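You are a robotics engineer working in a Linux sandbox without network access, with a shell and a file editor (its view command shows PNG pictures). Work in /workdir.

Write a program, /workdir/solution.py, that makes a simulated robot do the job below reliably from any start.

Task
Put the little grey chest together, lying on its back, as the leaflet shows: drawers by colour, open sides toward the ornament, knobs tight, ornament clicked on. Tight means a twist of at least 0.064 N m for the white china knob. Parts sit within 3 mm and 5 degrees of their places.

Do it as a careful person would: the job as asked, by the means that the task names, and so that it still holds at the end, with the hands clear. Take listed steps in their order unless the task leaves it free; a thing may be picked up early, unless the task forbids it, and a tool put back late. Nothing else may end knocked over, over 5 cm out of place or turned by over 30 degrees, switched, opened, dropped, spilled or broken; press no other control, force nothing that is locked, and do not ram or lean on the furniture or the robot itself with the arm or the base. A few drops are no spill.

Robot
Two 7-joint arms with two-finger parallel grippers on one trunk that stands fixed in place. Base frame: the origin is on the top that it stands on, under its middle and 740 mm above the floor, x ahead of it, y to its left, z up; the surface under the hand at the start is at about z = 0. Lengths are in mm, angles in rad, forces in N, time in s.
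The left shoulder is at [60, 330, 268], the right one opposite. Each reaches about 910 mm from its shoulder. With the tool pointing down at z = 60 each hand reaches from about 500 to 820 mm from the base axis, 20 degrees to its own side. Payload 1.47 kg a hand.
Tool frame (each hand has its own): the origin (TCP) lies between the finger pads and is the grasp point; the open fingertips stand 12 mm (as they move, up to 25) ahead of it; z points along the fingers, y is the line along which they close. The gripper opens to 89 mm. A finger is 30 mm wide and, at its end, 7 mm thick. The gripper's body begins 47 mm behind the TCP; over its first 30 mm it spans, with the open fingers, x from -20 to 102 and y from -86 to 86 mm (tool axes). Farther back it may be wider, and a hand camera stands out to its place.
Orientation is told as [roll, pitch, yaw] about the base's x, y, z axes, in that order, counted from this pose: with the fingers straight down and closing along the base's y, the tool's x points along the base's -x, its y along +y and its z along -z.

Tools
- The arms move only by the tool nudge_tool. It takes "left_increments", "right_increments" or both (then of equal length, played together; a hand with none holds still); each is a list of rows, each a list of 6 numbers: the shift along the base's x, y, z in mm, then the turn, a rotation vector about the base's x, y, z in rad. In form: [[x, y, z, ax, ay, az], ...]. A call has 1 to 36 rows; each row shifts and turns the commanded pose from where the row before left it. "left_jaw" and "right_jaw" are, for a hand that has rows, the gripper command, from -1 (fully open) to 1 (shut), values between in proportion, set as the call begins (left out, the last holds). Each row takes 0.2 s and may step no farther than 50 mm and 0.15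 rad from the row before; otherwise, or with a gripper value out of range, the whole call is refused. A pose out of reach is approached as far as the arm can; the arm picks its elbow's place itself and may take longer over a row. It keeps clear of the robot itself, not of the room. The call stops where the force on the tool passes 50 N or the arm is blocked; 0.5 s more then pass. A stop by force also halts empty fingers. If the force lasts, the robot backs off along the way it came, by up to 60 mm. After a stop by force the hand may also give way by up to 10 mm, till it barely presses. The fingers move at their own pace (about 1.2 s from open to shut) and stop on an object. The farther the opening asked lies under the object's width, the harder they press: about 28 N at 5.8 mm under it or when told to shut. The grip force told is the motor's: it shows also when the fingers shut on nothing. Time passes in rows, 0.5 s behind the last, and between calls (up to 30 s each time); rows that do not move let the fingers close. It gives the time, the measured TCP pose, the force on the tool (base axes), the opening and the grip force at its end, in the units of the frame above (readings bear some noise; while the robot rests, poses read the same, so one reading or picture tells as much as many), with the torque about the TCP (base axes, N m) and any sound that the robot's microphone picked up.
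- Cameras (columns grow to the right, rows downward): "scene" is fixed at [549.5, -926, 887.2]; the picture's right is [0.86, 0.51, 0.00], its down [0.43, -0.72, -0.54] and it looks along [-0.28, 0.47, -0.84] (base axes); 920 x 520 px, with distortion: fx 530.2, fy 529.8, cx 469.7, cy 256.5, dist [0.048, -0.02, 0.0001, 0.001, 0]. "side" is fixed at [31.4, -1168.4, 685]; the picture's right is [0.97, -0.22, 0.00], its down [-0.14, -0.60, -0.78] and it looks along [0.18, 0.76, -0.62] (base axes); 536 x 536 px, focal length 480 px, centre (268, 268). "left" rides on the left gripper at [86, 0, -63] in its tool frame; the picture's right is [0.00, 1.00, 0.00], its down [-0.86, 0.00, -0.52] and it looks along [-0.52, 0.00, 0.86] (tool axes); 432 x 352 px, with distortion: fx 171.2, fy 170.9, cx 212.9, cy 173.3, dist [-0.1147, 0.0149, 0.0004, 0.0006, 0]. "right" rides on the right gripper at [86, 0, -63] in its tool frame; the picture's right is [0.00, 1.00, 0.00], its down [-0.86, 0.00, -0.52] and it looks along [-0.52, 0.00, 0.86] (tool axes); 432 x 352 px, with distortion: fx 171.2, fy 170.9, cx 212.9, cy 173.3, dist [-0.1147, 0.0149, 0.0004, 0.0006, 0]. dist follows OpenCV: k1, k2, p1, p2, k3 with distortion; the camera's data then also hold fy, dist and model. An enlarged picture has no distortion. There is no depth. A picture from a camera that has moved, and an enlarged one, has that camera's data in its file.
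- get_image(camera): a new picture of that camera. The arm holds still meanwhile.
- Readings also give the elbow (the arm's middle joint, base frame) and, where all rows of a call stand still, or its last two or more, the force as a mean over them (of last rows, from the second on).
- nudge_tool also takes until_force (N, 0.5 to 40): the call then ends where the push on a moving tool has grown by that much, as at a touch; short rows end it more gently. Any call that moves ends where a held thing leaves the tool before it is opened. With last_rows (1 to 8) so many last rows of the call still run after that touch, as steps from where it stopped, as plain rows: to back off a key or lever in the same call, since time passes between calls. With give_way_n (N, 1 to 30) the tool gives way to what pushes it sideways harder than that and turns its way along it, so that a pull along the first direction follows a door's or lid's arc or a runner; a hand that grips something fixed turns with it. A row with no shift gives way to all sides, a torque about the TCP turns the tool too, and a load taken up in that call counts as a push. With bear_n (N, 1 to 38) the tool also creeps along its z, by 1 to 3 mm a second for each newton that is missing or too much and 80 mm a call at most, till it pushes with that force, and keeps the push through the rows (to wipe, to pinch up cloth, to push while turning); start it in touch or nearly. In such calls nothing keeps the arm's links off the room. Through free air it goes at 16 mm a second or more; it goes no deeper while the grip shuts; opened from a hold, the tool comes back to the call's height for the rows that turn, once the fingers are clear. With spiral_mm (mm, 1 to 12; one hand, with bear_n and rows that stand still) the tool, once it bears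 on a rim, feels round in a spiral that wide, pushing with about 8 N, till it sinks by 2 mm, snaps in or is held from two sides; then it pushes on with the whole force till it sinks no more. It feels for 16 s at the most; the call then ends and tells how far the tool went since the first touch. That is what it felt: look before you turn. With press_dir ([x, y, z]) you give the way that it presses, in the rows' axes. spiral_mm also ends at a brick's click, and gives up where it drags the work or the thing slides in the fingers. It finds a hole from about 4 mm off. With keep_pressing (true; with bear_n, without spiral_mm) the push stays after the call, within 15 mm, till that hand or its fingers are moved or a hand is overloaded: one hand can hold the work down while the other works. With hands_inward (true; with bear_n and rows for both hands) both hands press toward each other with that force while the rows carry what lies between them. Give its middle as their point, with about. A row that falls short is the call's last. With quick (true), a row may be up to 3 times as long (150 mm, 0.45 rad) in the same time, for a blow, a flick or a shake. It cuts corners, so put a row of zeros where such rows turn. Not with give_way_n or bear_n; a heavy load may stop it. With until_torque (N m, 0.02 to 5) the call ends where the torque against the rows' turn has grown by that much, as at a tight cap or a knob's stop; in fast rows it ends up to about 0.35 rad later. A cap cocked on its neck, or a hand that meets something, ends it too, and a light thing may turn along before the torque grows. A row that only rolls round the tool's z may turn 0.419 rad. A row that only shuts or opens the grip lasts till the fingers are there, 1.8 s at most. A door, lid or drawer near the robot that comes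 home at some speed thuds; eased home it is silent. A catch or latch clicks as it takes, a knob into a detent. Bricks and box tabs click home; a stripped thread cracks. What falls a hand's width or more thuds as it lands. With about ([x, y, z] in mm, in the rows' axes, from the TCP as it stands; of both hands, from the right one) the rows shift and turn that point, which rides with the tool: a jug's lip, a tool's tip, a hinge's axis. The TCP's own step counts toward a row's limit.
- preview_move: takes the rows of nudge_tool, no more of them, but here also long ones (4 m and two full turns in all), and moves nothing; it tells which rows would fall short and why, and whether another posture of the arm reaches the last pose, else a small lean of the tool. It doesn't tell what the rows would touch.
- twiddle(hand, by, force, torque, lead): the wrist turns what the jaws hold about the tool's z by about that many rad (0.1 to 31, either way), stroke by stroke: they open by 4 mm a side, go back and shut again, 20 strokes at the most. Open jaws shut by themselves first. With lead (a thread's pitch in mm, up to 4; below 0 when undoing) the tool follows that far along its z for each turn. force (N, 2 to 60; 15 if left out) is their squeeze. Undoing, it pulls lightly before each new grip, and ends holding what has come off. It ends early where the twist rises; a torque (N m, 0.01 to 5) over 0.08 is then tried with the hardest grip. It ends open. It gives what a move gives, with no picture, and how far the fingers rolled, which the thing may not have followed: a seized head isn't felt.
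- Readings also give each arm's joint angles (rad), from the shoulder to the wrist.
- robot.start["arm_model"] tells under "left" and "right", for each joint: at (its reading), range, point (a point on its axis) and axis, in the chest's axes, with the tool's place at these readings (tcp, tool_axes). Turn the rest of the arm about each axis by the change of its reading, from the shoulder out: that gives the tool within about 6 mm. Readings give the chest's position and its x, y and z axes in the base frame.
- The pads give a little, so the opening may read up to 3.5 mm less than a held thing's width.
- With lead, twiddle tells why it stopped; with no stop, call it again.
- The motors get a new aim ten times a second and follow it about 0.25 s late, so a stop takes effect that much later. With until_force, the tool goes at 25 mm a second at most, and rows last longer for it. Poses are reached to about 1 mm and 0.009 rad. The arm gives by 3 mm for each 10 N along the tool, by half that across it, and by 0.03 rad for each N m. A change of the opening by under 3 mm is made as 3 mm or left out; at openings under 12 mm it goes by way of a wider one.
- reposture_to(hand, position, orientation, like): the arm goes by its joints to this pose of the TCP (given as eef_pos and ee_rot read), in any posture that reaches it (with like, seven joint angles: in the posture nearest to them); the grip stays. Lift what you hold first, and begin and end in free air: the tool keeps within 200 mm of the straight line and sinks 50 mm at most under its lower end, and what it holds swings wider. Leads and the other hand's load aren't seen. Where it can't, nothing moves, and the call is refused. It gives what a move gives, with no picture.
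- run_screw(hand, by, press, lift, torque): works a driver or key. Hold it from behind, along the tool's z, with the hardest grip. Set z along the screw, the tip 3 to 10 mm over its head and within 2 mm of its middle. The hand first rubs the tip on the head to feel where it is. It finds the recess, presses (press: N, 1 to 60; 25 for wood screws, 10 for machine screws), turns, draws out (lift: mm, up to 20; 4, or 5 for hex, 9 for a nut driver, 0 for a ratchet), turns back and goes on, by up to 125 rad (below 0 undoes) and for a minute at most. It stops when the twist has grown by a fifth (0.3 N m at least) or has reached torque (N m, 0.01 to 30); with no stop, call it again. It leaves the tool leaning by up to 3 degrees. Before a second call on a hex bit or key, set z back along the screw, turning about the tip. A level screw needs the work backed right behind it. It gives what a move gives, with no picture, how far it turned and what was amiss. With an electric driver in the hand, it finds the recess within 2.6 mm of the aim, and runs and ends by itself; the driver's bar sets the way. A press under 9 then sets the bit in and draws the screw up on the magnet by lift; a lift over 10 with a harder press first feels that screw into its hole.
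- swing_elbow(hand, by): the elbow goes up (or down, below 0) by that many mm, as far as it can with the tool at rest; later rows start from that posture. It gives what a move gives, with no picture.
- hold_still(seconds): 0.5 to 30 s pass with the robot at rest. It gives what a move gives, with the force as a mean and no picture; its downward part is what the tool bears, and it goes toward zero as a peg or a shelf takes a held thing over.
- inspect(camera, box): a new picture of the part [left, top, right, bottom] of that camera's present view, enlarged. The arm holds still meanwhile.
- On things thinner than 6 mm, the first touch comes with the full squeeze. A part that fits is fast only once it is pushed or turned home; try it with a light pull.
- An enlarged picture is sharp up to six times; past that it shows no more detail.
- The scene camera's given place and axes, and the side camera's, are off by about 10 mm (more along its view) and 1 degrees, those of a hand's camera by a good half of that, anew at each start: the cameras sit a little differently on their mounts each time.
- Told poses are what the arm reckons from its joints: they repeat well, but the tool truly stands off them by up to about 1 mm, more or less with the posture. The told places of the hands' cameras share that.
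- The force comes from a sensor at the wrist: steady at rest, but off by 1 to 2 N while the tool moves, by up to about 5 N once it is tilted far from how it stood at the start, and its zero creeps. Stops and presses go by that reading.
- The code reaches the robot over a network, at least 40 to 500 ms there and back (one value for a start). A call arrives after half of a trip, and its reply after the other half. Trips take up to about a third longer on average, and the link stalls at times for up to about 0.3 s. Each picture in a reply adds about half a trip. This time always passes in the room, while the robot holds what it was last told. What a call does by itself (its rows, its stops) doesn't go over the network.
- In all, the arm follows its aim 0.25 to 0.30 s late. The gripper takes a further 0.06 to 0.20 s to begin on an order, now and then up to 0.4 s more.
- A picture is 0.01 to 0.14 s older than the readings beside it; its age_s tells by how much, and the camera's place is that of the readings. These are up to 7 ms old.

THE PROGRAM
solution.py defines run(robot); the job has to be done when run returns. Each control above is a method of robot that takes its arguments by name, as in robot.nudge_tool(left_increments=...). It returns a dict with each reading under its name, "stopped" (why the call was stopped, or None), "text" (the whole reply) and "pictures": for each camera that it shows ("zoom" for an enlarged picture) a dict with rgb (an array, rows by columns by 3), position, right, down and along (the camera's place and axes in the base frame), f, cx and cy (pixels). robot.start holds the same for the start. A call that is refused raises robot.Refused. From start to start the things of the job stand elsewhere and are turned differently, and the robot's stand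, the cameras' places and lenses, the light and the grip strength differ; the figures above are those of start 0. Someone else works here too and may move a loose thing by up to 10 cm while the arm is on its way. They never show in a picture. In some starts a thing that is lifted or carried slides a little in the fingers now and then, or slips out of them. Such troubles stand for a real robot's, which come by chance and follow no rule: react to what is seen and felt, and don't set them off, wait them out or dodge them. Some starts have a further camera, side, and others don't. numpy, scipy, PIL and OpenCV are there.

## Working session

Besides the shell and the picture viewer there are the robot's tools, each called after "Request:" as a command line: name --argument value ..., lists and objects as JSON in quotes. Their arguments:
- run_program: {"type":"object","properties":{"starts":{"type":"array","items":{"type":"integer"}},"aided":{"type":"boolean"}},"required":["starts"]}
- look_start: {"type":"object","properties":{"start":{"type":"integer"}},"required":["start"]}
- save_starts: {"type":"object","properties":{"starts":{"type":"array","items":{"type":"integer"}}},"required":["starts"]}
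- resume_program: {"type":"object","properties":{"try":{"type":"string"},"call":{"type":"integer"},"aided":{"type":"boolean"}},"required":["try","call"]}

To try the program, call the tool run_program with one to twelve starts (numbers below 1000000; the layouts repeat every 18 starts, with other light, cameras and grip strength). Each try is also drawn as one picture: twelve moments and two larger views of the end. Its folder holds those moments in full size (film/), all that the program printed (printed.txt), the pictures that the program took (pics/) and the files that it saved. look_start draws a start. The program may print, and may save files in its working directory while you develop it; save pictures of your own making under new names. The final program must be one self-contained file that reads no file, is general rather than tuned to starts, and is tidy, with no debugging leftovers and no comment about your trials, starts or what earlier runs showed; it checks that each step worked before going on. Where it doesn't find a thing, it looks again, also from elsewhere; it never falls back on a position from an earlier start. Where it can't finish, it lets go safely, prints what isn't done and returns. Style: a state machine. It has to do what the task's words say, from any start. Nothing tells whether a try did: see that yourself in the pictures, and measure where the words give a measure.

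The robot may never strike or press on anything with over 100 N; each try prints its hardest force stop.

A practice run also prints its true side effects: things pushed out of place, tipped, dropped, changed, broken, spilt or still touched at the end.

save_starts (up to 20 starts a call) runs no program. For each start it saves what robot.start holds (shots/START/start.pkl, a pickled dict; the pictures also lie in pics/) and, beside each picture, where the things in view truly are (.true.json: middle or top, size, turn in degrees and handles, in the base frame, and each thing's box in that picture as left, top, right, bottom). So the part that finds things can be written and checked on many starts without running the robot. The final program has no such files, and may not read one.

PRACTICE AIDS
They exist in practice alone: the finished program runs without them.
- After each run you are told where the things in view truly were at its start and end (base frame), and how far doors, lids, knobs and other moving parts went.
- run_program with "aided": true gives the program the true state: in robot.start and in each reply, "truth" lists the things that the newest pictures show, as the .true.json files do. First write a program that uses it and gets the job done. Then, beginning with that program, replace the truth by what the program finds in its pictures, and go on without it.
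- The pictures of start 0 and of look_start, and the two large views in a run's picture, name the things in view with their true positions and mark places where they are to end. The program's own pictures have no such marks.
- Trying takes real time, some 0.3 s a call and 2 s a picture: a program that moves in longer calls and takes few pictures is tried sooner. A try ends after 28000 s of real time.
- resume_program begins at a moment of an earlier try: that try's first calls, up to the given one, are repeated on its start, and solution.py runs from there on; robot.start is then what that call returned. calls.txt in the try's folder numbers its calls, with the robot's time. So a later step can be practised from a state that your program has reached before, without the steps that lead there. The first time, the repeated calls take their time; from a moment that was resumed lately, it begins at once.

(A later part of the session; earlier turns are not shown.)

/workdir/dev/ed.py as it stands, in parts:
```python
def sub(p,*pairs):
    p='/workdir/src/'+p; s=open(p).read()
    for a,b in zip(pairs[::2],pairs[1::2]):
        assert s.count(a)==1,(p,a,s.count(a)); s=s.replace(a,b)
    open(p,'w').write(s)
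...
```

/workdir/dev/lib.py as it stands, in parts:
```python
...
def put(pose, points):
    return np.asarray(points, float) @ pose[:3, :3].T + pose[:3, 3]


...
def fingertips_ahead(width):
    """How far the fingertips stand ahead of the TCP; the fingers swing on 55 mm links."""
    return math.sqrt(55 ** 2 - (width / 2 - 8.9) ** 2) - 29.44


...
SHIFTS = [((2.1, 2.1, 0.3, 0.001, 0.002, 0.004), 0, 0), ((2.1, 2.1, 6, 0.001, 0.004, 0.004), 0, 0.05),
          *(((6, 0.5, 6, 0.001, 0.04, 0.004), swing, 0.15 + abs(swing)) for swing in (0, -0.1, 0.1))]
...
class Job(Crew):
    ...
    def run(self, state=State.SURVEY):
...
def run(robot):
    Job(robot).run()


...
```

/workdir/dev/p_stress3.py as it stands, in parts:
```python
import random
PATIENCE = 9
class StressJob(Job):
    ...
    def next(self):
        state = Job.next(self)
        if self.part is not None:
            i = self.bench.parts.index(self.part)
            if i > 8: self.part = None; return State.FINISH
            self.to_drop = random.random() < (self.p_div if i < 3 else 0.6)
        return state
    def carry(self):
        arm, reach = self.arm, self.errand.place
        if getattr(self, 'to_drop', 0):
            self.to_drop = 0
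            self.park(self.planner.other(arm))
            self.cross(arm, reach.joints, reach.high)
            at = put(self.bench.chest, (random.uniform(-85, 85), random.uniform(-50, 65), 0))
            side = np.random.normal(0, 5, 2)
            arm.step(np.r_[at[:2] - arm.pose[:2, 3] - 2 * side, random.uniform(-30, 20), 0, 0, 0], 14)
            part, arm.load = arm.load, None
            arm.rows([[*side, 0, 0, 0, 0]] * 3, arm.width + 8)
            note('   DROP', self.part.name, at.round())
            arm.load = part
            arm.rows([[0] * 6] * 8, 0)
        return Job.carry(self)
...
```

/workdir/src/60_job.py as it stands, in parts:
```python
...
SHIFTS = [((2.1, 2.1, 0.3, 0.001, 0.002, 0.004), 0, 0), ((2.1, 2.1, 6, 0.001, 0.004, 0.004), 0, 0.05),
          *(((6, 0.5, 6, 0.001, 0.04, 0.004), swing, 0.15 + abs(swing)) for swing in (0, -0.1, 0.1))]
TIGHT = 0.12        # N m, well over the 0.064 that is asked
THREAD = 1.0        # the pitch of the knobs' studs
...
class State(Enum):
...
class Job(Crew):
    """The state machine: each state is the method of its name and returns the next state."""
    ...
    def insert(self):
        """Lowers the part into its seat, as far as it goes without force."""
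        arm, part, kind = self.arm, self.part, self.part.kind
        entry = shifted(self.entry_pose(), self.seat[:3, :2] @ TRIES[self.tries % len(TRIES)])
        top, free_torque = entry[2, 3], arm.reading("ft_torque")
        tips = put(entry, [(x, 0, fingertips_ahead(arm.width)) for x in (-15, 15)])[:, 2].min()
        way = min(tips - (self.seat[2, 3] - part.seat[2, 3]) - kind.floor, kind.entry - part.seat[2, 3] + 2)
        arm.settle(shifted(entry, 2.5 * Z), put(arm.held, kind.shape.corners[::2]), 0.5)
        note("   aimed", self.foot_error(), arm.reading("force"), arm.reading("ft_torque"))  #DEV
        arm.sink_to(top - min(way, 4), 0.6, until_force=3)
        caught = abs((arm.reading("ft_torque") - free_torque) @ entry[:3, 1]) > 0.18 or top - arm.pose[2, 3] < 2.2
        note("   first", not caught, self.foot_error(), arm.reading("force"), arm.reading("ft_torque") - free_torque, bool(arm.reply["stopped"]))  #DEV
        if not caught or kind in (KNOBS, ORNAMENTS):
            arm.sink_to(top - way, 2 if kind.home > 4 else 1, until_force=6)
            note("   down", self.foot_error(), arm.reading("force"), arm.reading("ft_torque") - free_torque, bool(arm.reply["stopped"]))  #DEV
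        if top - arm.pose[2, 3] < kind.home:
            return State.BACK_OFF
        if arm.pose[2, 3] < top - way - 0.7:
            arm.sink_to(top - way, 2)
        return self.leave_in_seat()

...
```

```bash
cd /workdir/dev; sed -i 's/^NEW=.*/NEW=[(2.1,2.1,6,0.03,0.02,0.01)]/' t64.py; (python t64.py $(cd ../runs; ls -d 029_* 031_*) > /tmp/o1.txt 2>&1 &  python t64.py $(cd ../runs; ls -d 028_* 027_* 026_* 2>/dev/null) > /tmp/o2.txt 2>&1; wait); wc -l /tmp/o1.txt /tmp/o2.txt; tail -3 /tmp/o2.txt; echo; echo BACK; grep -h BACK /tmp/o1.txt /tmp/o2.txt | grep -v "^t9 green"; echo GAIN; grep -hv BACK /tmp/o1.txt /tmp/o2.txt | grep -E "\+0\.[1-9]"
```

```text
  196 /tmp/o1.txt
  305 /tmp/o2.txt
  501 total
t9 purple drawe CHECK 0.91  | 0.92 +0.00 0.3 [-3.  2. -2.]
t9 blue drawer  CHECK 0.94  | 0.94 -0.00 0.2 [-2.  1. -1.]
t9 teal drawer  CHECK 0.96  | 0.96 +0.00 0.2 [-1. -1. -2.]

BACK
83 right short  BACK_ 0.91  | 0.91 -0.00 1.4 [-1. -9.  0.]
83 right short  BACK_ 0.63  | 0.90 +0.27 5.6 [-1. -5.  1.]
88 left short d BACK_ 0.86  | 0.93 +0.07 3.7 [ 2. 16.  0.]
88 left short d BACK_ 0.77  | 0.95 +0.18 1.7 [  1. -17.   0.]
88 left short d BACK_ 0.94  | 0.93 -0.01 0.1 [1. 0. 1.]
88 left short d BACK_ 0.93  | 0.95 +0.03 1.8 [  0. -12.   0.]
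t3 right short  BACK_ 0.91  | 0.94 +0.04 2.8 [  0. -17.   0.]
t3 right short  BACK_ 0.86  | 0.95 +0.10 2.8 [  1. -17.   0.]
t6 teal drawer  BACK_ 0.94  | 0.93 -0.00 0.1 [ 1. -0.  1.]
t7 left short d BACK_ 0.73  | 0.93 +0.20 1.0 [  5. -13.   1.]
t0 right short  BACK_ 0.81  | 0.96 +0.14 0.6 [ 2. -4.  0.]
t0 right short  BACK_ 0.73  | 0.96 +0.23 0.7 [ 1. -7.  0.]
GAIN
83 left short d CHECK 0.83  | 0.96 +0.14 1.0 [ 1. -7.  0.]
83 ornament     CLICK 0.79  | 0.94 +0.15 0.5 [-0. -7.  0.]
84 right short  CHECK 0.83  | 0.95 +0.12 1.0 [ -5. -13.  -1.]
85 left short d CHECK 0.69  | 0.93 +0.24 0.9 [-2. -8. -1.]
86 left short d CHECK 0.65  | 0.77 +0.12 1.8 [-2.  6. -1.]
87 right short  CHECK 0.74  | 0.92 +0.18 1.1 [ 2. -8. -1.]
87 left short d CHECK 0.63  | 0.82 +0.19 3.2 [ 2. 14. -7.]
88 right short  CHECK 0.83  | 0.96 +0.13 1.3 [  3. -12.   1.]
88 left short d CHECK 0.75  | 0.94 +0.19 1.6 [  0. -15.   0.]
88 ornament     CLICK 0.84  | 0.96 +0.12 0.9 [-14.  -1.   0.]
89 right short  CHECK 0.71  | 0.95 +0.24 1.7 [  4. -15.   1.]
89 left short d CHECK 0.73  | 0.92 +0.19 1.4 [  8. -10.   1.]
90 right short  CHECK 0.81  | 0.95 +0.13 1.6 [  1. -10.   0.]
90 left short d CHECK 0.69  | 0.94 +0.25 1.0 [ 2. -8.  0.]
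92 right short  CHECK 0.68  | 0.87 +0.19 0.8 [ 1. -8. -0.]
t0 right short  CHECK 0.81  | 0.94 +0.14 1.1 [ 1. -7.  0.]
12 right short  CHECK 0.85  | 0.96 +0.11 1.1 [  1. -10.   0.]
12 left short d CHECK 0.85  | 0.96 +0.11 1.4 [  1. -13.  -0.]
13 right short  CHECK 0.73  | 0.95 +0.22 1.6 [  3. -14.   1.]
13 left short d CHECK 0.77  | 0.96 +0.19 1.6 [  2. -15.   1.]
t3 left short d CHECK 0.69  | 0.91 +0.22 1.0 [ 4. -9.  1.]
t6 right short  CHECK 0.79  | 0.92 +0.13 1.1 [ 1. -7.  0.]
t7 left short d CHECK 0.75  | 0.95 +0.21 1.0 [  1. -15.   0.]
t9 right short  CHECK 0.72  | 0.94 +0.22 1.6 [ -2. -15.  -1.]
t9 left short d CHECK 0.76  | 0.94 +0.18 1.4 [-1. -9. -0.]
54 right short  CHECK 0.73  | 0.95 +0.22 1.0 [ 0. -9.  0.]
54 left short d CHECK 0.82  | 0.95 +0.14 1.1 [-0. -8.  0.]
56 right short  CHECK 0.63  | 0.87 +0.24 1.1 [ 2. -8. -4.]
56 left short d CHECK 0.70  | 0.86 +0.16 0.9 [ 1. -8. -2.]
58 right short  AIM 0.66  | 0.87 +0.21 4.8 [ 3. 22.  3.]
58 right short  AIM 0.70  | 0.87 +0.17 2.3 [-2.  7.  0.]
58 right short  RECOV 0.70  | 0.90 +0.19 4.0 [-2. 17.  2.]
58 right short  CHECK 0.80  | 0.93 +0.12 2.8 [-0. 17.  1.]
58 left short d CHECK 0.71  | 0.88 +0.17 3.3 [-6.  9.  1.]
59 right short  AIM 0.63  | 0.87 +0.24 0.7 [ 0. -3. -1.]
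59 ornament     AIM 0.84  | 0.99 +0.15 0.5 [-1. -7.  0.]
60 right short  CHECK 0.72  | 0.96 +0.24 0.6 [ 3. -6.  0.]
60 left short d CHECK 0.79  | 0.93 +0.14 1.3 [ 3. -8.  1.]
61 right short  CHECK 0.79  | 0.91 +0.12 0.8 [0. 3. 1.]
61 ornament     CLICK 0.85  | 1.00 +0.15 0.4 [-2. -5. -0.]
62 left short d CHECK 0.62  | 0.92 +0.29 1.0 [ 3. -9. -5.]
64 right short  CHECK 0.74  | 0.95 +0.21 1.0 [-2. -9. -0.]
65 left short d CHECK 0.62  | 0.82 +0.20 0.9 [-2. -8. -2.]
66 right short  CHECK 0.73  | 0.95 +0.23 1.2 [ -2. -11.  -0.]
66 left short d CHECK 0.73  | 0.96 +0.23 1.0 [ 3. -8.  0.]
66 ornament     CLICK 0.89  | 0.99 +0.10 0.5 [ 8. -2.  0.]
67 left short d CHECK 0.72  | 0.90 +0.18 1.6 [ -1. -12.  -0.]
68 left short d CHECK 0.68  | 0.91 +0.23 1.0 [  1. -16.  -0.]
69 right short  CHECK 0.82  | 0.95 +0.13 1.2 [ 4. -9.  1.]
69 left short d CHECK 0.71  | 0.95 +0.24 0.8 [ 3. -7.  1.]
69 ornament     CLICK 0.84  | 0.98 +0.14 1.5 [  4. -12.   0.]
70 right short  CHECK 0.74  | 0.94 +0.20 1.0 [  1. -10.   0.]
70 left short d CHECK 0.74  | 0.94 +0.20 1.1 [  0. -11.  -0.]
71 right short  CHECK 0.72  | 0.94 +0.22 0.8 [-1. -7. -0.]
73 right short  CHECK 0.71  | 0.95 +0.24 1.2 [ 1. -9.  1.]
73 left short d CHECK 0.72  | 0.97 +0.25 1.1 [  1. -10.   1.]
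81 right short  CHECK 0.80  | 0.93 +0.13 0.9 [-3. -6. -1.]
81 left short d CHECK 0.78  | 0.93 +0.15 1.6 [ -6. -11.  -1.]
81 yellow drawe AIM 0.83  | 0.94 +0.11 1.7 [20. -1.  7.]
81 yellow drawe CHECK 0.85  | 0.95 +0.10 1.6 [18. -0. 10.]
12 right short  CHECK 0.76  | 0.96 +0.20 1.2 [  1. -11.   0.]
13 right short  CHECK 0.75  | 0.93 +0.18 0.9 [  2. -13.   0.]
13 left short d CHECK 0.75  | 0.95 +0.20 1.6 [ -0. -14.   0.]
t3 right short  CHECK 0.83  | 0.94 +0.11 1.5 [  1. -14.   0.]
t3 left short d CHECK 0.80  | 0.94 +0.14 0.9 [ 4. -5.  1.]
t5 left short d CHECK 0.65  | 0.82 +0.17 1.6 [ 3.  1. -1.]
t6 right short  CHECK 0.79  | 0.92 +0.13 0.9 [ 1. -6.  0.]
t6 left short d CHECK 0.69  | 0.92 +0.22 1.0 [  1. -10.   0.]
t7 right short  CHECK 0.80  | 0.94 +0.14 1.2 [ 3. -7.  0.]
t7 left short d CHECK 0.69  | 0.94 +0.24 1.3 [  3. -10.   1.]
t9 right short  CHECK 0.70  | 0.94 +0.24 1.1 [ -0. -10.  -0.]
```

```bash
cd /workdir; cat dev/build.py; sed -n 1,60p dev/base.py | head -80
```

```text
"""build.py dev|lib|final [extra.py ...] [RUN:call:STATE]"""
import sys,glob,pickle,base64
parts=sorted(glob.glob('/workdir/src/*.py'))
mode=sys.argv[1] if len(sys.argv)>1 else 'dev'
txt=''.join(open(p).read() for p in parts)
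wrap=open('/workdir/dev/wrap.py').read()
open('/workdir/dev/lib.py','w').write(txt+wrap+'\ndef note(*a):\n    if NOTES: print(*a)\nNOTES=False\n')
for extra in sys.argv[2:]:
    if ':' in extra:
        run,call,state=extra.split(':'); data=pickle.load(open(f'/workdir/runs/{run}/snaps.pkl','rb'))[int(call),state]
        txt+=f'\nRESUME=({call},{state!r},{base64.b64encode(data).decode()!r})\n'
    else: txt+='\n'+open(extra).read()
if mode=='dev': txt+=wrap
elif mode!='lib': txt=''.join(l for l in txt.splitlines(True) if not l.rstrip().endswith('#DEV'))
compile(txt,'solution.py','exec')
if mode!='lib': open('/workdir/solution.py','w').write(txt)
print(len(txt.splitlines()),'lines')
import numpy as np, cv2, pickle, json
from scipy.spatial.transform import Rotation as Rot
R0=np.diag([-1.,1,-1])
def rz(a): return Rot.from_rotvec([0,0,a]).as_matrix()
def tool(yaw,pitch=0,roll=0): return Rot.from_euler('xyz',[roll,pitch,yaw]).as_matrix()@R0
class B:
    def __init__(s,robot):
        s.r=robot; s.last=robot.start; s.log=[]
    def pose(s,h):
        return np.array(s.last[h+'_eef_pos'],float), Rot.from_euler('xyz',s.last[h+'_ee_rot']).as_matrix()@R0
    def call(s,name,**kw):
        r=getattr(s.r,name)(**kw)
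        if 'left_eef_pos' in r: s.last=r
        return r
    def rows(s,h,rows,jaw=None,**kw):
        a={h+'_increments':[[float(x) for x in w] for w in rows]}
        if jaw is not None: a[h+'_jaw']=float(jaw)
        return s.call('nudge_tool',**a,**kw)
    def go(s,h,p,R=None,step=30,jaw=None,**kw):
        p0,R1=s.pose(h); d=np.array(p,float)-p0
        w=np.zeros(3) if R is None else Rot.from_matrix(R@R1.T).as_rotvec()
        n=int(max(1,np.ceil(np.linalg.norm(d)/step),np.ceil(np.linalg.norm(w)/.12)))
        for i in range(0,n,36):
            r=s.rows(h,[list(d/n)+list(w/n)]*min(36,n-i),jaw,**kw)
        return r
    def show(s,h,tag=''):
        l=s.last
        extra={k:v for k,v in l.items() if 'joints allow' not in k and 'mean force' not in k and not k.startswith('stopped in') and not any(k.endswith(e) for e in ('eef_pos','ee_rot','_force','ft_torque','_width','joint angles','_elbow','text','truth','pictures','clock','chest position','chest axes','arm_model')) and v is not None}
        print(tag,l['clock'],l[h+'_eef_pos'],l[h+'_ee_rot'],'F',l[h+'_force'],'T',l[h+'_ft_torque'],'w',l[h+'_width'],l[h+'_gripper_force'],'q',l[h+'_joint angles'],extra)
    def pic(s,h,box=None,tag=''):
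        r=s.r.get_image(camera=h) if box is None else s.r.inspect(camera=h,box=[int(x) for x in box])
        p=list(r['pictures'].values())[0]
        s.log.append(dict(tag=tag,cam=h,pic=p,state={k:v for k,v in s.last.items() if k not in('pictures','text')}))
        return p
    def save(s): pickle.dump(s.log,open('log.pkl','wb'))
    def exact(s,h,p,R,n=5):
        s.go(h,p,R)
        for i in range(n):
            p0,R1=s.pose(h); d=np.array(p)-p0; w=Rot.from_matrix(R@R1.T).as_rotvec()
            if np.linalg.norm(d[:2])<.35 and abs(w[2])<.004 and np.linalg.norm(w)<.008: break
            s.rows(h,[list(d*.7)+list(w*.7)])
        print('   exact',i,d.round(2),w.round(4))
    def T(s,*names):
        print('   truth',[{k:v for k,v in t.items() if k not in('size','box')} for t in s.last.get('truth',[]) if any(n in t['name'] for n in names) and np.hypot(t['centre'][0]-321,t['centre'][1]+400)<130])
    def down(s,h,d,f=6,step=2):
        s.rows(h,[[0,0,-step,0,0,0]]*int(d/step),until_force=f); s.show(h,'down')
def tip(w): return 12+np.sqrt(55**2-(w/2-8.9)**2)-42.04
def jaw(w): return 1-2*w/88.8
```

```bash
cd /workdir; cp -r src dev/src_bak7; python - <<'E'
from dev.ed import *
sub('src/60_job.py','''          *(((6, 0.5, 6, 0.001, 0.04, 0.004), swing, 0.15 + abs(swing)) for swing in (0, -0.1, 0.1))]
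''','''          *(((6, 0.5, 6, 0.001, 0.04, 0.004), swing, 0.15 + abs(swing)) for swing in (0, -0.1, 0.1)),
          ((2.1, 2.1, 6, 0.03, 0.01, 0.004), 0, 0.15)]
''')
sub('src/60_job.py','''        tips = put(entry, [(x, 0, fingertips_ahead(arm.width)) for x in (-15, 15)])[:, 2].min()
''','''        tips = put(entry, SQUARE_TIPS)[:, 2].min()
''')
E
git diff 2>/dev/null | head -5; grep -n "SQUARE_TIPS" src/*; grep -n "def fingertips_ahead" -A5 src/*; cat dev/ed.py
```

```text
src/20_arm.py:36:def fingertips_ahead(width):
src/20_arm.py-37-    """How far the fingertips stand ahead of the TCP; the fingers swing on 55 mm links."""
src/20_arm.py-38-    return math.sqrt(55 ** 2 - (width / 2 - 8.9) ** 2) - 29.44
src/20_arm.py-39-
src/20_arm.py-40-
src/20_arm.py-41-def hand_balls(width):
def sub(p,*pairs):
    p='/workdir/src/'+p; s=open(p).read()
    for a,b in zip(pairs[::2],pairs[1::2]):
        assert s.count(a)==1,(p,a,s.count(a)); s=s.replace(a,b)
    open(p,'w').write(s)
def between(p,a,b,new):
    p='/workdir/src/'+p; s=open(p).read(); i=s.index(a); j=s.index(b,i) if b else len(s)
    open(p,'w').write(s[:i]+new+s[j:])Traceback (most recent call last):
  File "<stdin>", line 2, in <module>
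  File "/workdir/dev/ed.py", line 2, in sub
    p='/workdir/src/'+p; s=open(p).read()
                           ~~~~^^^
FileNotFoundError: [Errno 2] No such file or directory: '/workdir/src/src/60_job.py'
```

```bash
cd /workdir; python - <<'E'
from dev.ed import *
sub('60_job.py','''          *(((6, 0.5, 6, 0.001, 0.04, 0.004), swing, 0.15 + abs(swing)) for swing in (0, -0.1, 0.1))]
''','''          *(((6, 0.5, 6, 0.001, 0.04, 0.004), swing, 0.15 + abs(swing)) for swing in (0, -0.1, 0.1)),
          ((2.1, 2.1, 6, 0.03, 0.01, 0.004), 0, 0.15)]
''','''        tips = put(entry, [(x, 0, fingertips_ahead(arm.width)) for x in (-15, 15)])[:, 2].min()
''','''        tips = put(entry, fingertip_corners(arm.width))[:, 2].min()
''')
sub('20_arm.py','''def hand_balls(width):''','''def fingertip_corners(width):
    return [(x, side * (width / 2 + 7), fingertips_ahead(width)) for x in (-15, 15) for side in (-1, 1)]


def hand_balls(width):''')
E
cat > dev/p_one.py <<'E'
class OneJob(Job):
    def next(self):
        if self.part is not None and self.part.done: self.part = None; return State.FINISH
        return Job.next(self)
E
cat dev/wrap.py; grep -n "AIM green" runs/031_start9/notes.txt | head -12
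```

```text
# ---- dev only: call log ----
import json as _json, time as _time, traceback as _tb, pickle as _pk, io as _io, base64 as _b64, zlib as _zl
np.set_printoptions(suppress=True, linewidth=250, precision=3, legacy='1.25') if np.__version__ >= '2' else np.set_printoptions(suppress=True, linewidth=250, precision=3)
class _Logged:
    def __init__(s, robot):
        s._r = robot; s.start = robot.start; s.Refused = robot.Refused; s._f = open('log.jsonl', 'w'); s._n = 0; s._ok = 0; s.clock = robot.start['clock']
        s._t0 = _time.time(); s.truth = robot.start.get('truth'); s._put('start', {}, robot.start, 0); s._notes = open('notes.txt', 'w'); s._snaps = {}
    def _put(s, name, kw, r, dt):
        d = {k: v for k, v in r.items() if k not in ('pictures',)}
        d['pictures'] = {c: {k: v for k, v in p.items() if k != 'rgb'} for c, p in (r.get('pictures') or {}).items()}
        if r.get('truth'): s.truth = r['truth']
        s.clock = r.get('clock', s.clock)
        s._f.write(_json.dumps(dict(n=s._n, name=name, kw=kw, reply=d, dt=round(dt, 2), t=round(_time.time() - s._t0, 1)), default=lambda o: o.tolist() if hasattr(o, 'tolist') else str(o)) + '\n'); s._f.flush()
    def __getattr__(s, name):
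        def call(**kw):
            t = _time.time(); s._n += 1
            try: r = getattr(s._r, name)(**kw)
            except s.Refused as e:
                s._put(name, kw, {'refused': str(e)}, _time.time() - t); raise
            s._ok += 1; s._put(name, kw, r, _time.time() - t); return r
        return call
def note(*a): print(*a, file=LOG._notes, flush=True)
def _consts(): return {k: v for k, v in globals().items() if isinstance(v, (Kind, Shape))}
def _freeze(job):
    names = {id(v): k for k, v in _consts().items()}
    class P(_pk.Pickler):
        def persistent_id(s, o):
            if id(o) in names: return names[id(o)]
            if o is job.robot: return 'robot'
            if isinstance(o, (View, BaseException)) or (isinstance(o, dict) and 'rgb' in o): return 'none'
            if isinstance(o, type) and globals().get(o.__name__) is o: return 'class ' + o.__name__
    f = _io.BytesIO(); P(f).dump(job.__dict__); return _zl.compress(f.getvalue())
def _thaw(data, robot):
    class U(_pk.Unpickler):
        def persistent_load(s, k): return robot if k == 'robot' else None if k == 'none' else globals()[k.split()[-1]]
    return U(_io.BytesIO(_zl.decompress(data))).load()
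def snapshot(job, state):
    note(f"[{LOG.clock:.0f}s n{LOG._n} c{LOG._ok} r{_time.time() - LOG._t0:.0f}] {state.name}", job.part.name if job.part else "")
    LOG._snaps[LOG._ok, state.name] = _freeze(job)
    _pk.dump(LOG._snaps, open('snaps.pkl', 'wb'))
_run = globals().get('_run', run)
def run(robot):
    global LOG
    LOG = _Logged(robot)
    try:
        if 'RESUME' in globals():
            LOG._ok = RESUME[0]; job = Job(LOG); job.__dict__.update(_thaw(_b64.b64decode(RESUME[2]), LOG))
            for arm in job.arms: arm.reply = robot.start if 'left_eef_pos' in robot.start else arm.reply
            globals().get('probe', lambda job, state: job.run(state))(job, State[RESUME[1]])
        else: _run(LOG)
    except Exception: print(_tb.format_exc()); note(_tb.format_exc())
109:[474s n236 c236 r462] AIM green drawer
117:[489s n247 c247 r476] AIM green drawer
125:[500s n258 c258 r487] AIM green drawer
133:[508s n267 c267 r497] AIM green drawer
141:[519s n278 c278 r509] AIM green drawer
149:[529s n288 c288 r519] AIM green drawer
158:[542s n300 c300 r531] AIM green drawer
178:[606s n338 c338 r581] AIM green drawer
187:[619s n346 c346 r593] AIM green drawer
196:[630s n355 c355 r604] AIM green drawer
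205:[639s n363 c363 r614] AIM green drawer
214:[651s n375 c375 r626] AIM green drawer
```

```bash
cd /workdir; cat > dev/p_one.py <<'E'
def probe(job, state):
    def stop(): job.part = None; return State.FINISH
    job.next = stop
    job.run(state)
_print = print
def print(*a, **k): _print(*(a if k else (str(a[0])[:300],) + a[1:]), **k)
E
python dev/build.py dev dev/p_one.py 031_start9:236:AIM
```

```text
2320 lines
```

Request:
resume_program --try "031_start9" --call 236

```text
start 9: the program ran to its end; ended at 475 s after 0 calls; force stops 0; side effects: wc drawer green is still touched; picture: runs/032_start9/film.png
truly, at the start (base frame, mm): little grey chest middle [316.0, -23.0, 39.0], turned -93.0 degrees; long divider middle [426.0, -285.0, 41.0], turned -88.0 degrees; short divider middle [346.0, -288.0, 41.0], turned -88.0 degrees; short divider middle [386.0, -287.0, 41.0], turned -88.0 degrees; small pink drawer middle [404.0, 156.0, 40.0], turned -89.0 degrees; small yellow drawer middle [113.0, 78.0, 40.0], turned 53.0 degrees; small green drawer middle [270.0, 280.0, 40.0], turned -18.0 degrees; small teal drawer middle [459.0, 279.0, 40.0], turned 67.0 degrees; small blue drawer middle [200.0, 159.0, 40.0], turned 7.0 degrees; small purple drawer middle [314.0, 160.0, 40.0], turned -83.0 degrees; white china knob middle [240.0, -209.0, 13.0], turned -140.0 degrees; white china knob middle [79.0, -97.0, 13.0], turned -105.0 degrees; white china knob middle [176.0, -158.0, 13.0], turned 168.0 degrees; white china knob middle [335.0, -172.0, 13.0], turned -4.0 degrees; white china knob middle [284.0, -259.0, 13.0], turned 0.0 degrees; white china knob middle [265.0, -340.0, 13.0], turned -115.0 degrees
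truly, at the end (base frame, mm): little grey chest middle [316.0, -23.0, 39.0], turned -93.0 degrees; long divider middle [309.0, -23.0, 38.0], turned -93.0 degrees; short divider middle [311.0, 10.0, 38.0], turned -3.0 degrees; short divider middle [308.0, -55.0, 38.0], turned -3.0 degrees; small pink drawer middle [404.0, 156.0, 40.0], turned -89.0 degrees; small yellow drawer middle [105.0, 100.0, 40.0], turned 39.0 degrees; small green drawer middle [334.0, -92.0, 199.0], turned -93.0 degrees; small teal drawer middle [459.0, 279.0, 40.0], turned 67.0 degrees; small blue drawer middle [200.0, 159.0, 40.0], turned 7.0 degrees; small purple drawer middle [314.0, 160.0, 40.0], turned -83.0 degrees; white china knob middle [240.0, -209.0, 13.0], turned -140.0 degrees; white china knob middle [79.0, -99.0, 13.0], turned -104.0 degrees; white china knob middle [176.0, -158.0, 13.0], turned 168.0 degrees; white china knob middle [335.0, -172.0, 13.0], turned -4.0 degrees; white china knob middle [284.0, -259.0, 13.0], turned 0.0 degrees; white china knob middle [265.0, -340.0, 13.0], turned -115.0 degrees
Traceback (most recent call last):
  File "solution.py", line 2317, in run
    globals().get('probe', lambda job, state: job.run(state))(job, State[RESUME[1]])
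    ~~~~~~~~~~~~~~~~~~~~~~~~~~~~~~~~~~~~~~~~~~~~~~~~~~~~~~~~~^^^^^^^^^^^^^^^^^^^^^^^
  File "solution.py", line 2262, in probe
    job.run(s
real time 0 calls 0 MB 95 cpu 1
```

```bash
cd /workdir; tail -3 runs/032_start9/notes.txt; cat > dev/p_one.py <<'E'
def probe(job, state):
    def stop(self): self.part = None; return State.FINISH
    Job.next = stop
    job.run(state)
_print = print
def print(*a, **k): _print(*(a if k else (str(a[0])[:300],) + a[1:]), **k)
E
python dev/build.py dev dev/p_one.py 031_start9:236:AIM
```

```text
                       ~~~~~~~~~^^^^^^^^^^^^^^
AttributeError: Can't get local object 'probe.<locals>.stop'

2320 lines
```

Request:
resume_program --try "031_start9" --call 236

```text
start 9: the program ran to its end; ended at 516 s after 21 calls; force stops 0; side effects: none; picture: runs/033_start9/film.png
truly, at the start (base frame, mm): little grey chest middle [316.0, -23.0, 39.0], turned -93.0 degrees; long divider middle [426.0, -285.0, 41.0], turned -88.0 degrees; short divider middle [346.0, -288.0, 41.0], turned -88.0 degrees; short divider middle [386.0, -287.0, 41.0], turned -88.0 degrees; small pink drawer middle [404.0, 156.0, 40.0], turned -89.0 degrees; small yellow drawer middle [113.0, 78.0, 40.0], turned 53.0 degrees; small green drawer middle [270.0, 280.0, 40.0], turned -18.0 degrees; small teal drawer middle [459.0, 279.0, 40.0], turned 67.0 degrees; small blue drawer middle [200.0, 159.0, 40.0], turned 7.0 degrees; small purple drawer middle [314.0, 160.0, 40.0], turned -83.0 degrees; white china knob middle [240.0, -209.0, 13.0], turned -140.0 degrees; white china knob middle [79.0, -97.0, 13.0], turned -105.0 degrees; white china knob middle [176.0, -158.0, 13.0], turned 168.0 degrees; white china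 knob middle [335.0, -172.0, 13.0], turned -4.0 degrees; white china knob middle [284.0, -259.0, 13.0], turned 0.0 degrees; white china knob middle [265.0, -340.0, 13.0], turned -115.0 degrees
truly, at the end (base frame, mm): little grey chest middle [316.0, -23.0, 39.0], turned -93.0 degrees; long divider middle [309.0, -23.0, 38.0], turned -93.0 degrees; short divider middle [311.0, 10.0, 38.0], turned -3.0 degrees; short divider middle [308.0, -54.0, 38.0], turned -3.0 degrees; small pink drawer middle [404.0, 156.0, 40.0], turned -89.0 degrees; small yellow drawer middle [105.0, 100.0, 40.0], turned 39.0 degrees; small green drawer middle [334.0, -89.0, 45.0], turned -93.0 degrees; small teal drawer middle [459.0, 279.0, 40.0], turned 67.0 degrees; small blue drawer middle [200.0, 159.0, 40.0], turned 7.0 degrees; small purple drawer middle [314.0, 160.0, 40.0], turned -83.0 degrees; white china knob middle [240.0, -209.0, 13.0], turned -140.0 degrees; white china knob middle [79.0, -99.0, 13.0], turned -104.0 degrees; white china knob middle [176.0, -158.0, 13.0], turned 168.0 degrees; white china knob middle [335.0, -172.0, 13.0], turned -4.0 degrees; white china knob middle [284.0, -259.0, 13.0], turned 0.0 degrees; white china knob middle [265.0, -340.0, 13.0], turned -115.0 degrees
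Not done: yellow drawer, pink drawer, purple drawer, blue drawer, teal drawer, green drawer's knob, yellow drawer's knob, pink drawer's knob, purple drawer's knob, blue drawer's knob, teal drawer's knob, ornament
real time 36 calls 21 MB 139 cpu 1
```

```bash
cd /workdir; cut -c1-220 runs/033_start9/notes.txt | head -60
```

```text
[475s n0 c236 r0] AIM green drawer
   held 5 [0.5  0.53 0.54 0.46 0.4  0.91] 135 [ 1.709  1.128  0.086 -0.    -0.     0.   ] [ 0.67   5.537  1.255 -0.081  0.007  0.001]
   held 5 [0.45 0.49 0.88 0.57 0.48 0.88] 431 [ 0.734 -0.173 -0.078 -0.     0.002  0.006] [ 0.519  5.547  1.045 -0.086  0.013  0.   ]
   chest 0.94 494 [-0.061 -0.426  0.578 -0.     0.     0.   ]
[479s n4 c240 r8] INSERT green drawer
   aimed [-0.6  0.3  2.9  0.4  0.1  0.1] [-0.1 -0.1 -0.6] [0.02 0.   0.  ]
   first True [ 0.  -0.5 -4.6  0.4  0.1  0.1] [-0.1  0.3 -0.7] [-0.05 -0.01  0.  ] False
   down [  0.1  -0.3 -49.   -0.6   0.1   0.1] [ 0.2  0.3 -0.7] [-0.05  0.03  0.  ] False
[494s n12 c248 r21] CHECK green drawer
   press None -0.55 [-0.4  0.4  0.5]
[504s n16 c252 r27] NEXT green drawer
[504s n16 c252 r28] FINISH 
```

```bash
cd /workdir; cat dev/slips.py | head -30; for r in 020 021 022 023 024 025 026 027 029 030; do for d in runs/${r}_start*; do [ -f $d/printed.txt ] && if ! grep -q DROP $d/notes.txt 2>/dev/null; then cat $d/notes.txt $d/printed.txt 2>/dev/null | grep -h "left the fingers" | sed 's/!!! //' | sort -u; fi; done; done | sed -E "s/(green|yellow|pink|purple|blue|teal) //; s/(left|right) short/short/" | sort | uniq -c | sort -rn; cat dev/p_stress2.py
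```

```text
import json,glob,sys,re,numpy as np
for run in sorted(sum([glob.glob(f'/workdir/runs/{a}*') for a in sys.argv[1:]],[])):
    L=[json.loads(l) for l in open(run+'/log.jsonl')]; out=[]; g=None; ng=0; held=0
    for i,e in enumerate(L):
        r=e['reply']
        for a in('left','right'):
            if e['name']=='nudge_tool' and e['kw'].get(a+'_jaw',0)>=.999 and r.get(a+'_width',0)>3: g=(a,r['clock'],np.array(r[a+'_eef_pos']),r[a+'_width']); ng+=1
        if g and g[0]+'_width' in r:
            a=g[0]
            if e['name']=='twiddle' or (e['name']=='nudge_tool' and e['kw'].get(a+'_jaw',1)<.99): held+=r['clock']-g[1]; g=None
            elif r[a+'_width']<g[3]-2.5:
                out.append(f"grasp#{ng} w{g[3]} t{r['clock']:.0f} dt{r['clock']-g[1]:.1f} heldsum{held:.0f} {e['name']} moved {(np.array(r[a+'_eef_pos'])-g[2]).round()} {r['stopped']} {[l for l in r['text'].splitlines() if 'heard' in l]}"); g=None
    print(run[-11:],ng,*out)
     13 PICK: the drawer left the fingers
      2 CARRY: the drawer left the fingers
      1 SET_ASIDE: the drawer left the fingers
      1 PULL_OUT: the ornament left the fingers
      1 PICK: the short divider left the fingers
      1 PICK: the long divider left the fingers
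      1 AIM: the ornament left the fingers
import random
class StressJob(Job):
    """Drops knobs and the ornament on purpose; forces one back-off."""
    def next(self):
        state = Job.next(self)
        KNOBS.home = 2.2
        if self.part is not None:
            i = self.bench.parts.index(self.part)
            self.to_drop = i in self.dropping
            if i == self.doubting: KNOBS.home = 7
        return state
    def back_off(self):
        KNOBS.home = 2.2
        return Job.back_off(self)
    def tighten(self):
        if self.bench.parts.index(self.part) != self.doubting:
            self.arm.call("twiddle", hand=self.arm.name, by=0.5, lead=THREAD, torque=TIGHT)
            self.part.done = True
            return State.NEXT
        return Job.tighten(self)
    def rise(self, arm):
        if arm.load and getattr(self, 'to_drop', 0):
            self.to_drop -= 1
            h = random.uniform(50, 170)
            arm.rows([[0, 0, 14, 0, 0, 0]] * int(h // 14))
            part, arm.load = arm.load, None
            arm.rows([[*np.random.normal(0, 2, 2), 14, 0, 0, 0]] * 3, arm.width + 8)
            note('   DROP', self.part.name, round(h))
            arm.load = part
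            arm.rows([[0] * 6] * 8, 0)
        Job.rise(self, arm)
def _run(robot):
    job = StressJob(robot); seed = int(abs(job.arms[0].pose[0, 3] * 1000 + job.arms[1].pose[1, 3] * 77)) % 100000; random.seed(seed); np.random.seed(seed)
    job.doubting = 9
    job.dropping = [15] + random.sample(range(10, 15), 2)
    job.run()
```

```bash
cd /workdir; sed -e 's/if i > 8: self.part = None; return State.FINISH//' -e 's/(self.p_div if i < 3 else 0.6)/(0 if i < 9 else 0.3 if i < 15 else 0.85)/' -e 's/^PATIENCE = 9/PATIENCE = 12/' -e 's/random.uniform(-30, 20), 0/random.uniform(-50, 0), 0/' dev/p_stress3.py > dev/p_stress4.py; sed -n 1,14p dev/p_stress4.py; python dev/build.py dev dev/p_stress4.py
```

```text
import random
PATIENCE = 12
class StressJob(Job):
    """Drops parts on purpose over the chest."""
    def next(self):
        state = Job.next(self)
        if self.part is not None:
            i = self.bench.parts.index(self.part)
            
            self.to_drop = random.random() < (0 if i < 9 else 0.3 if i < 15 else 0.85)
        return state
    def carry(self):
        arm, reach = self.arm, self.errand.place
        if getattr(self, 'to_drop', 0):
2345 lines
```

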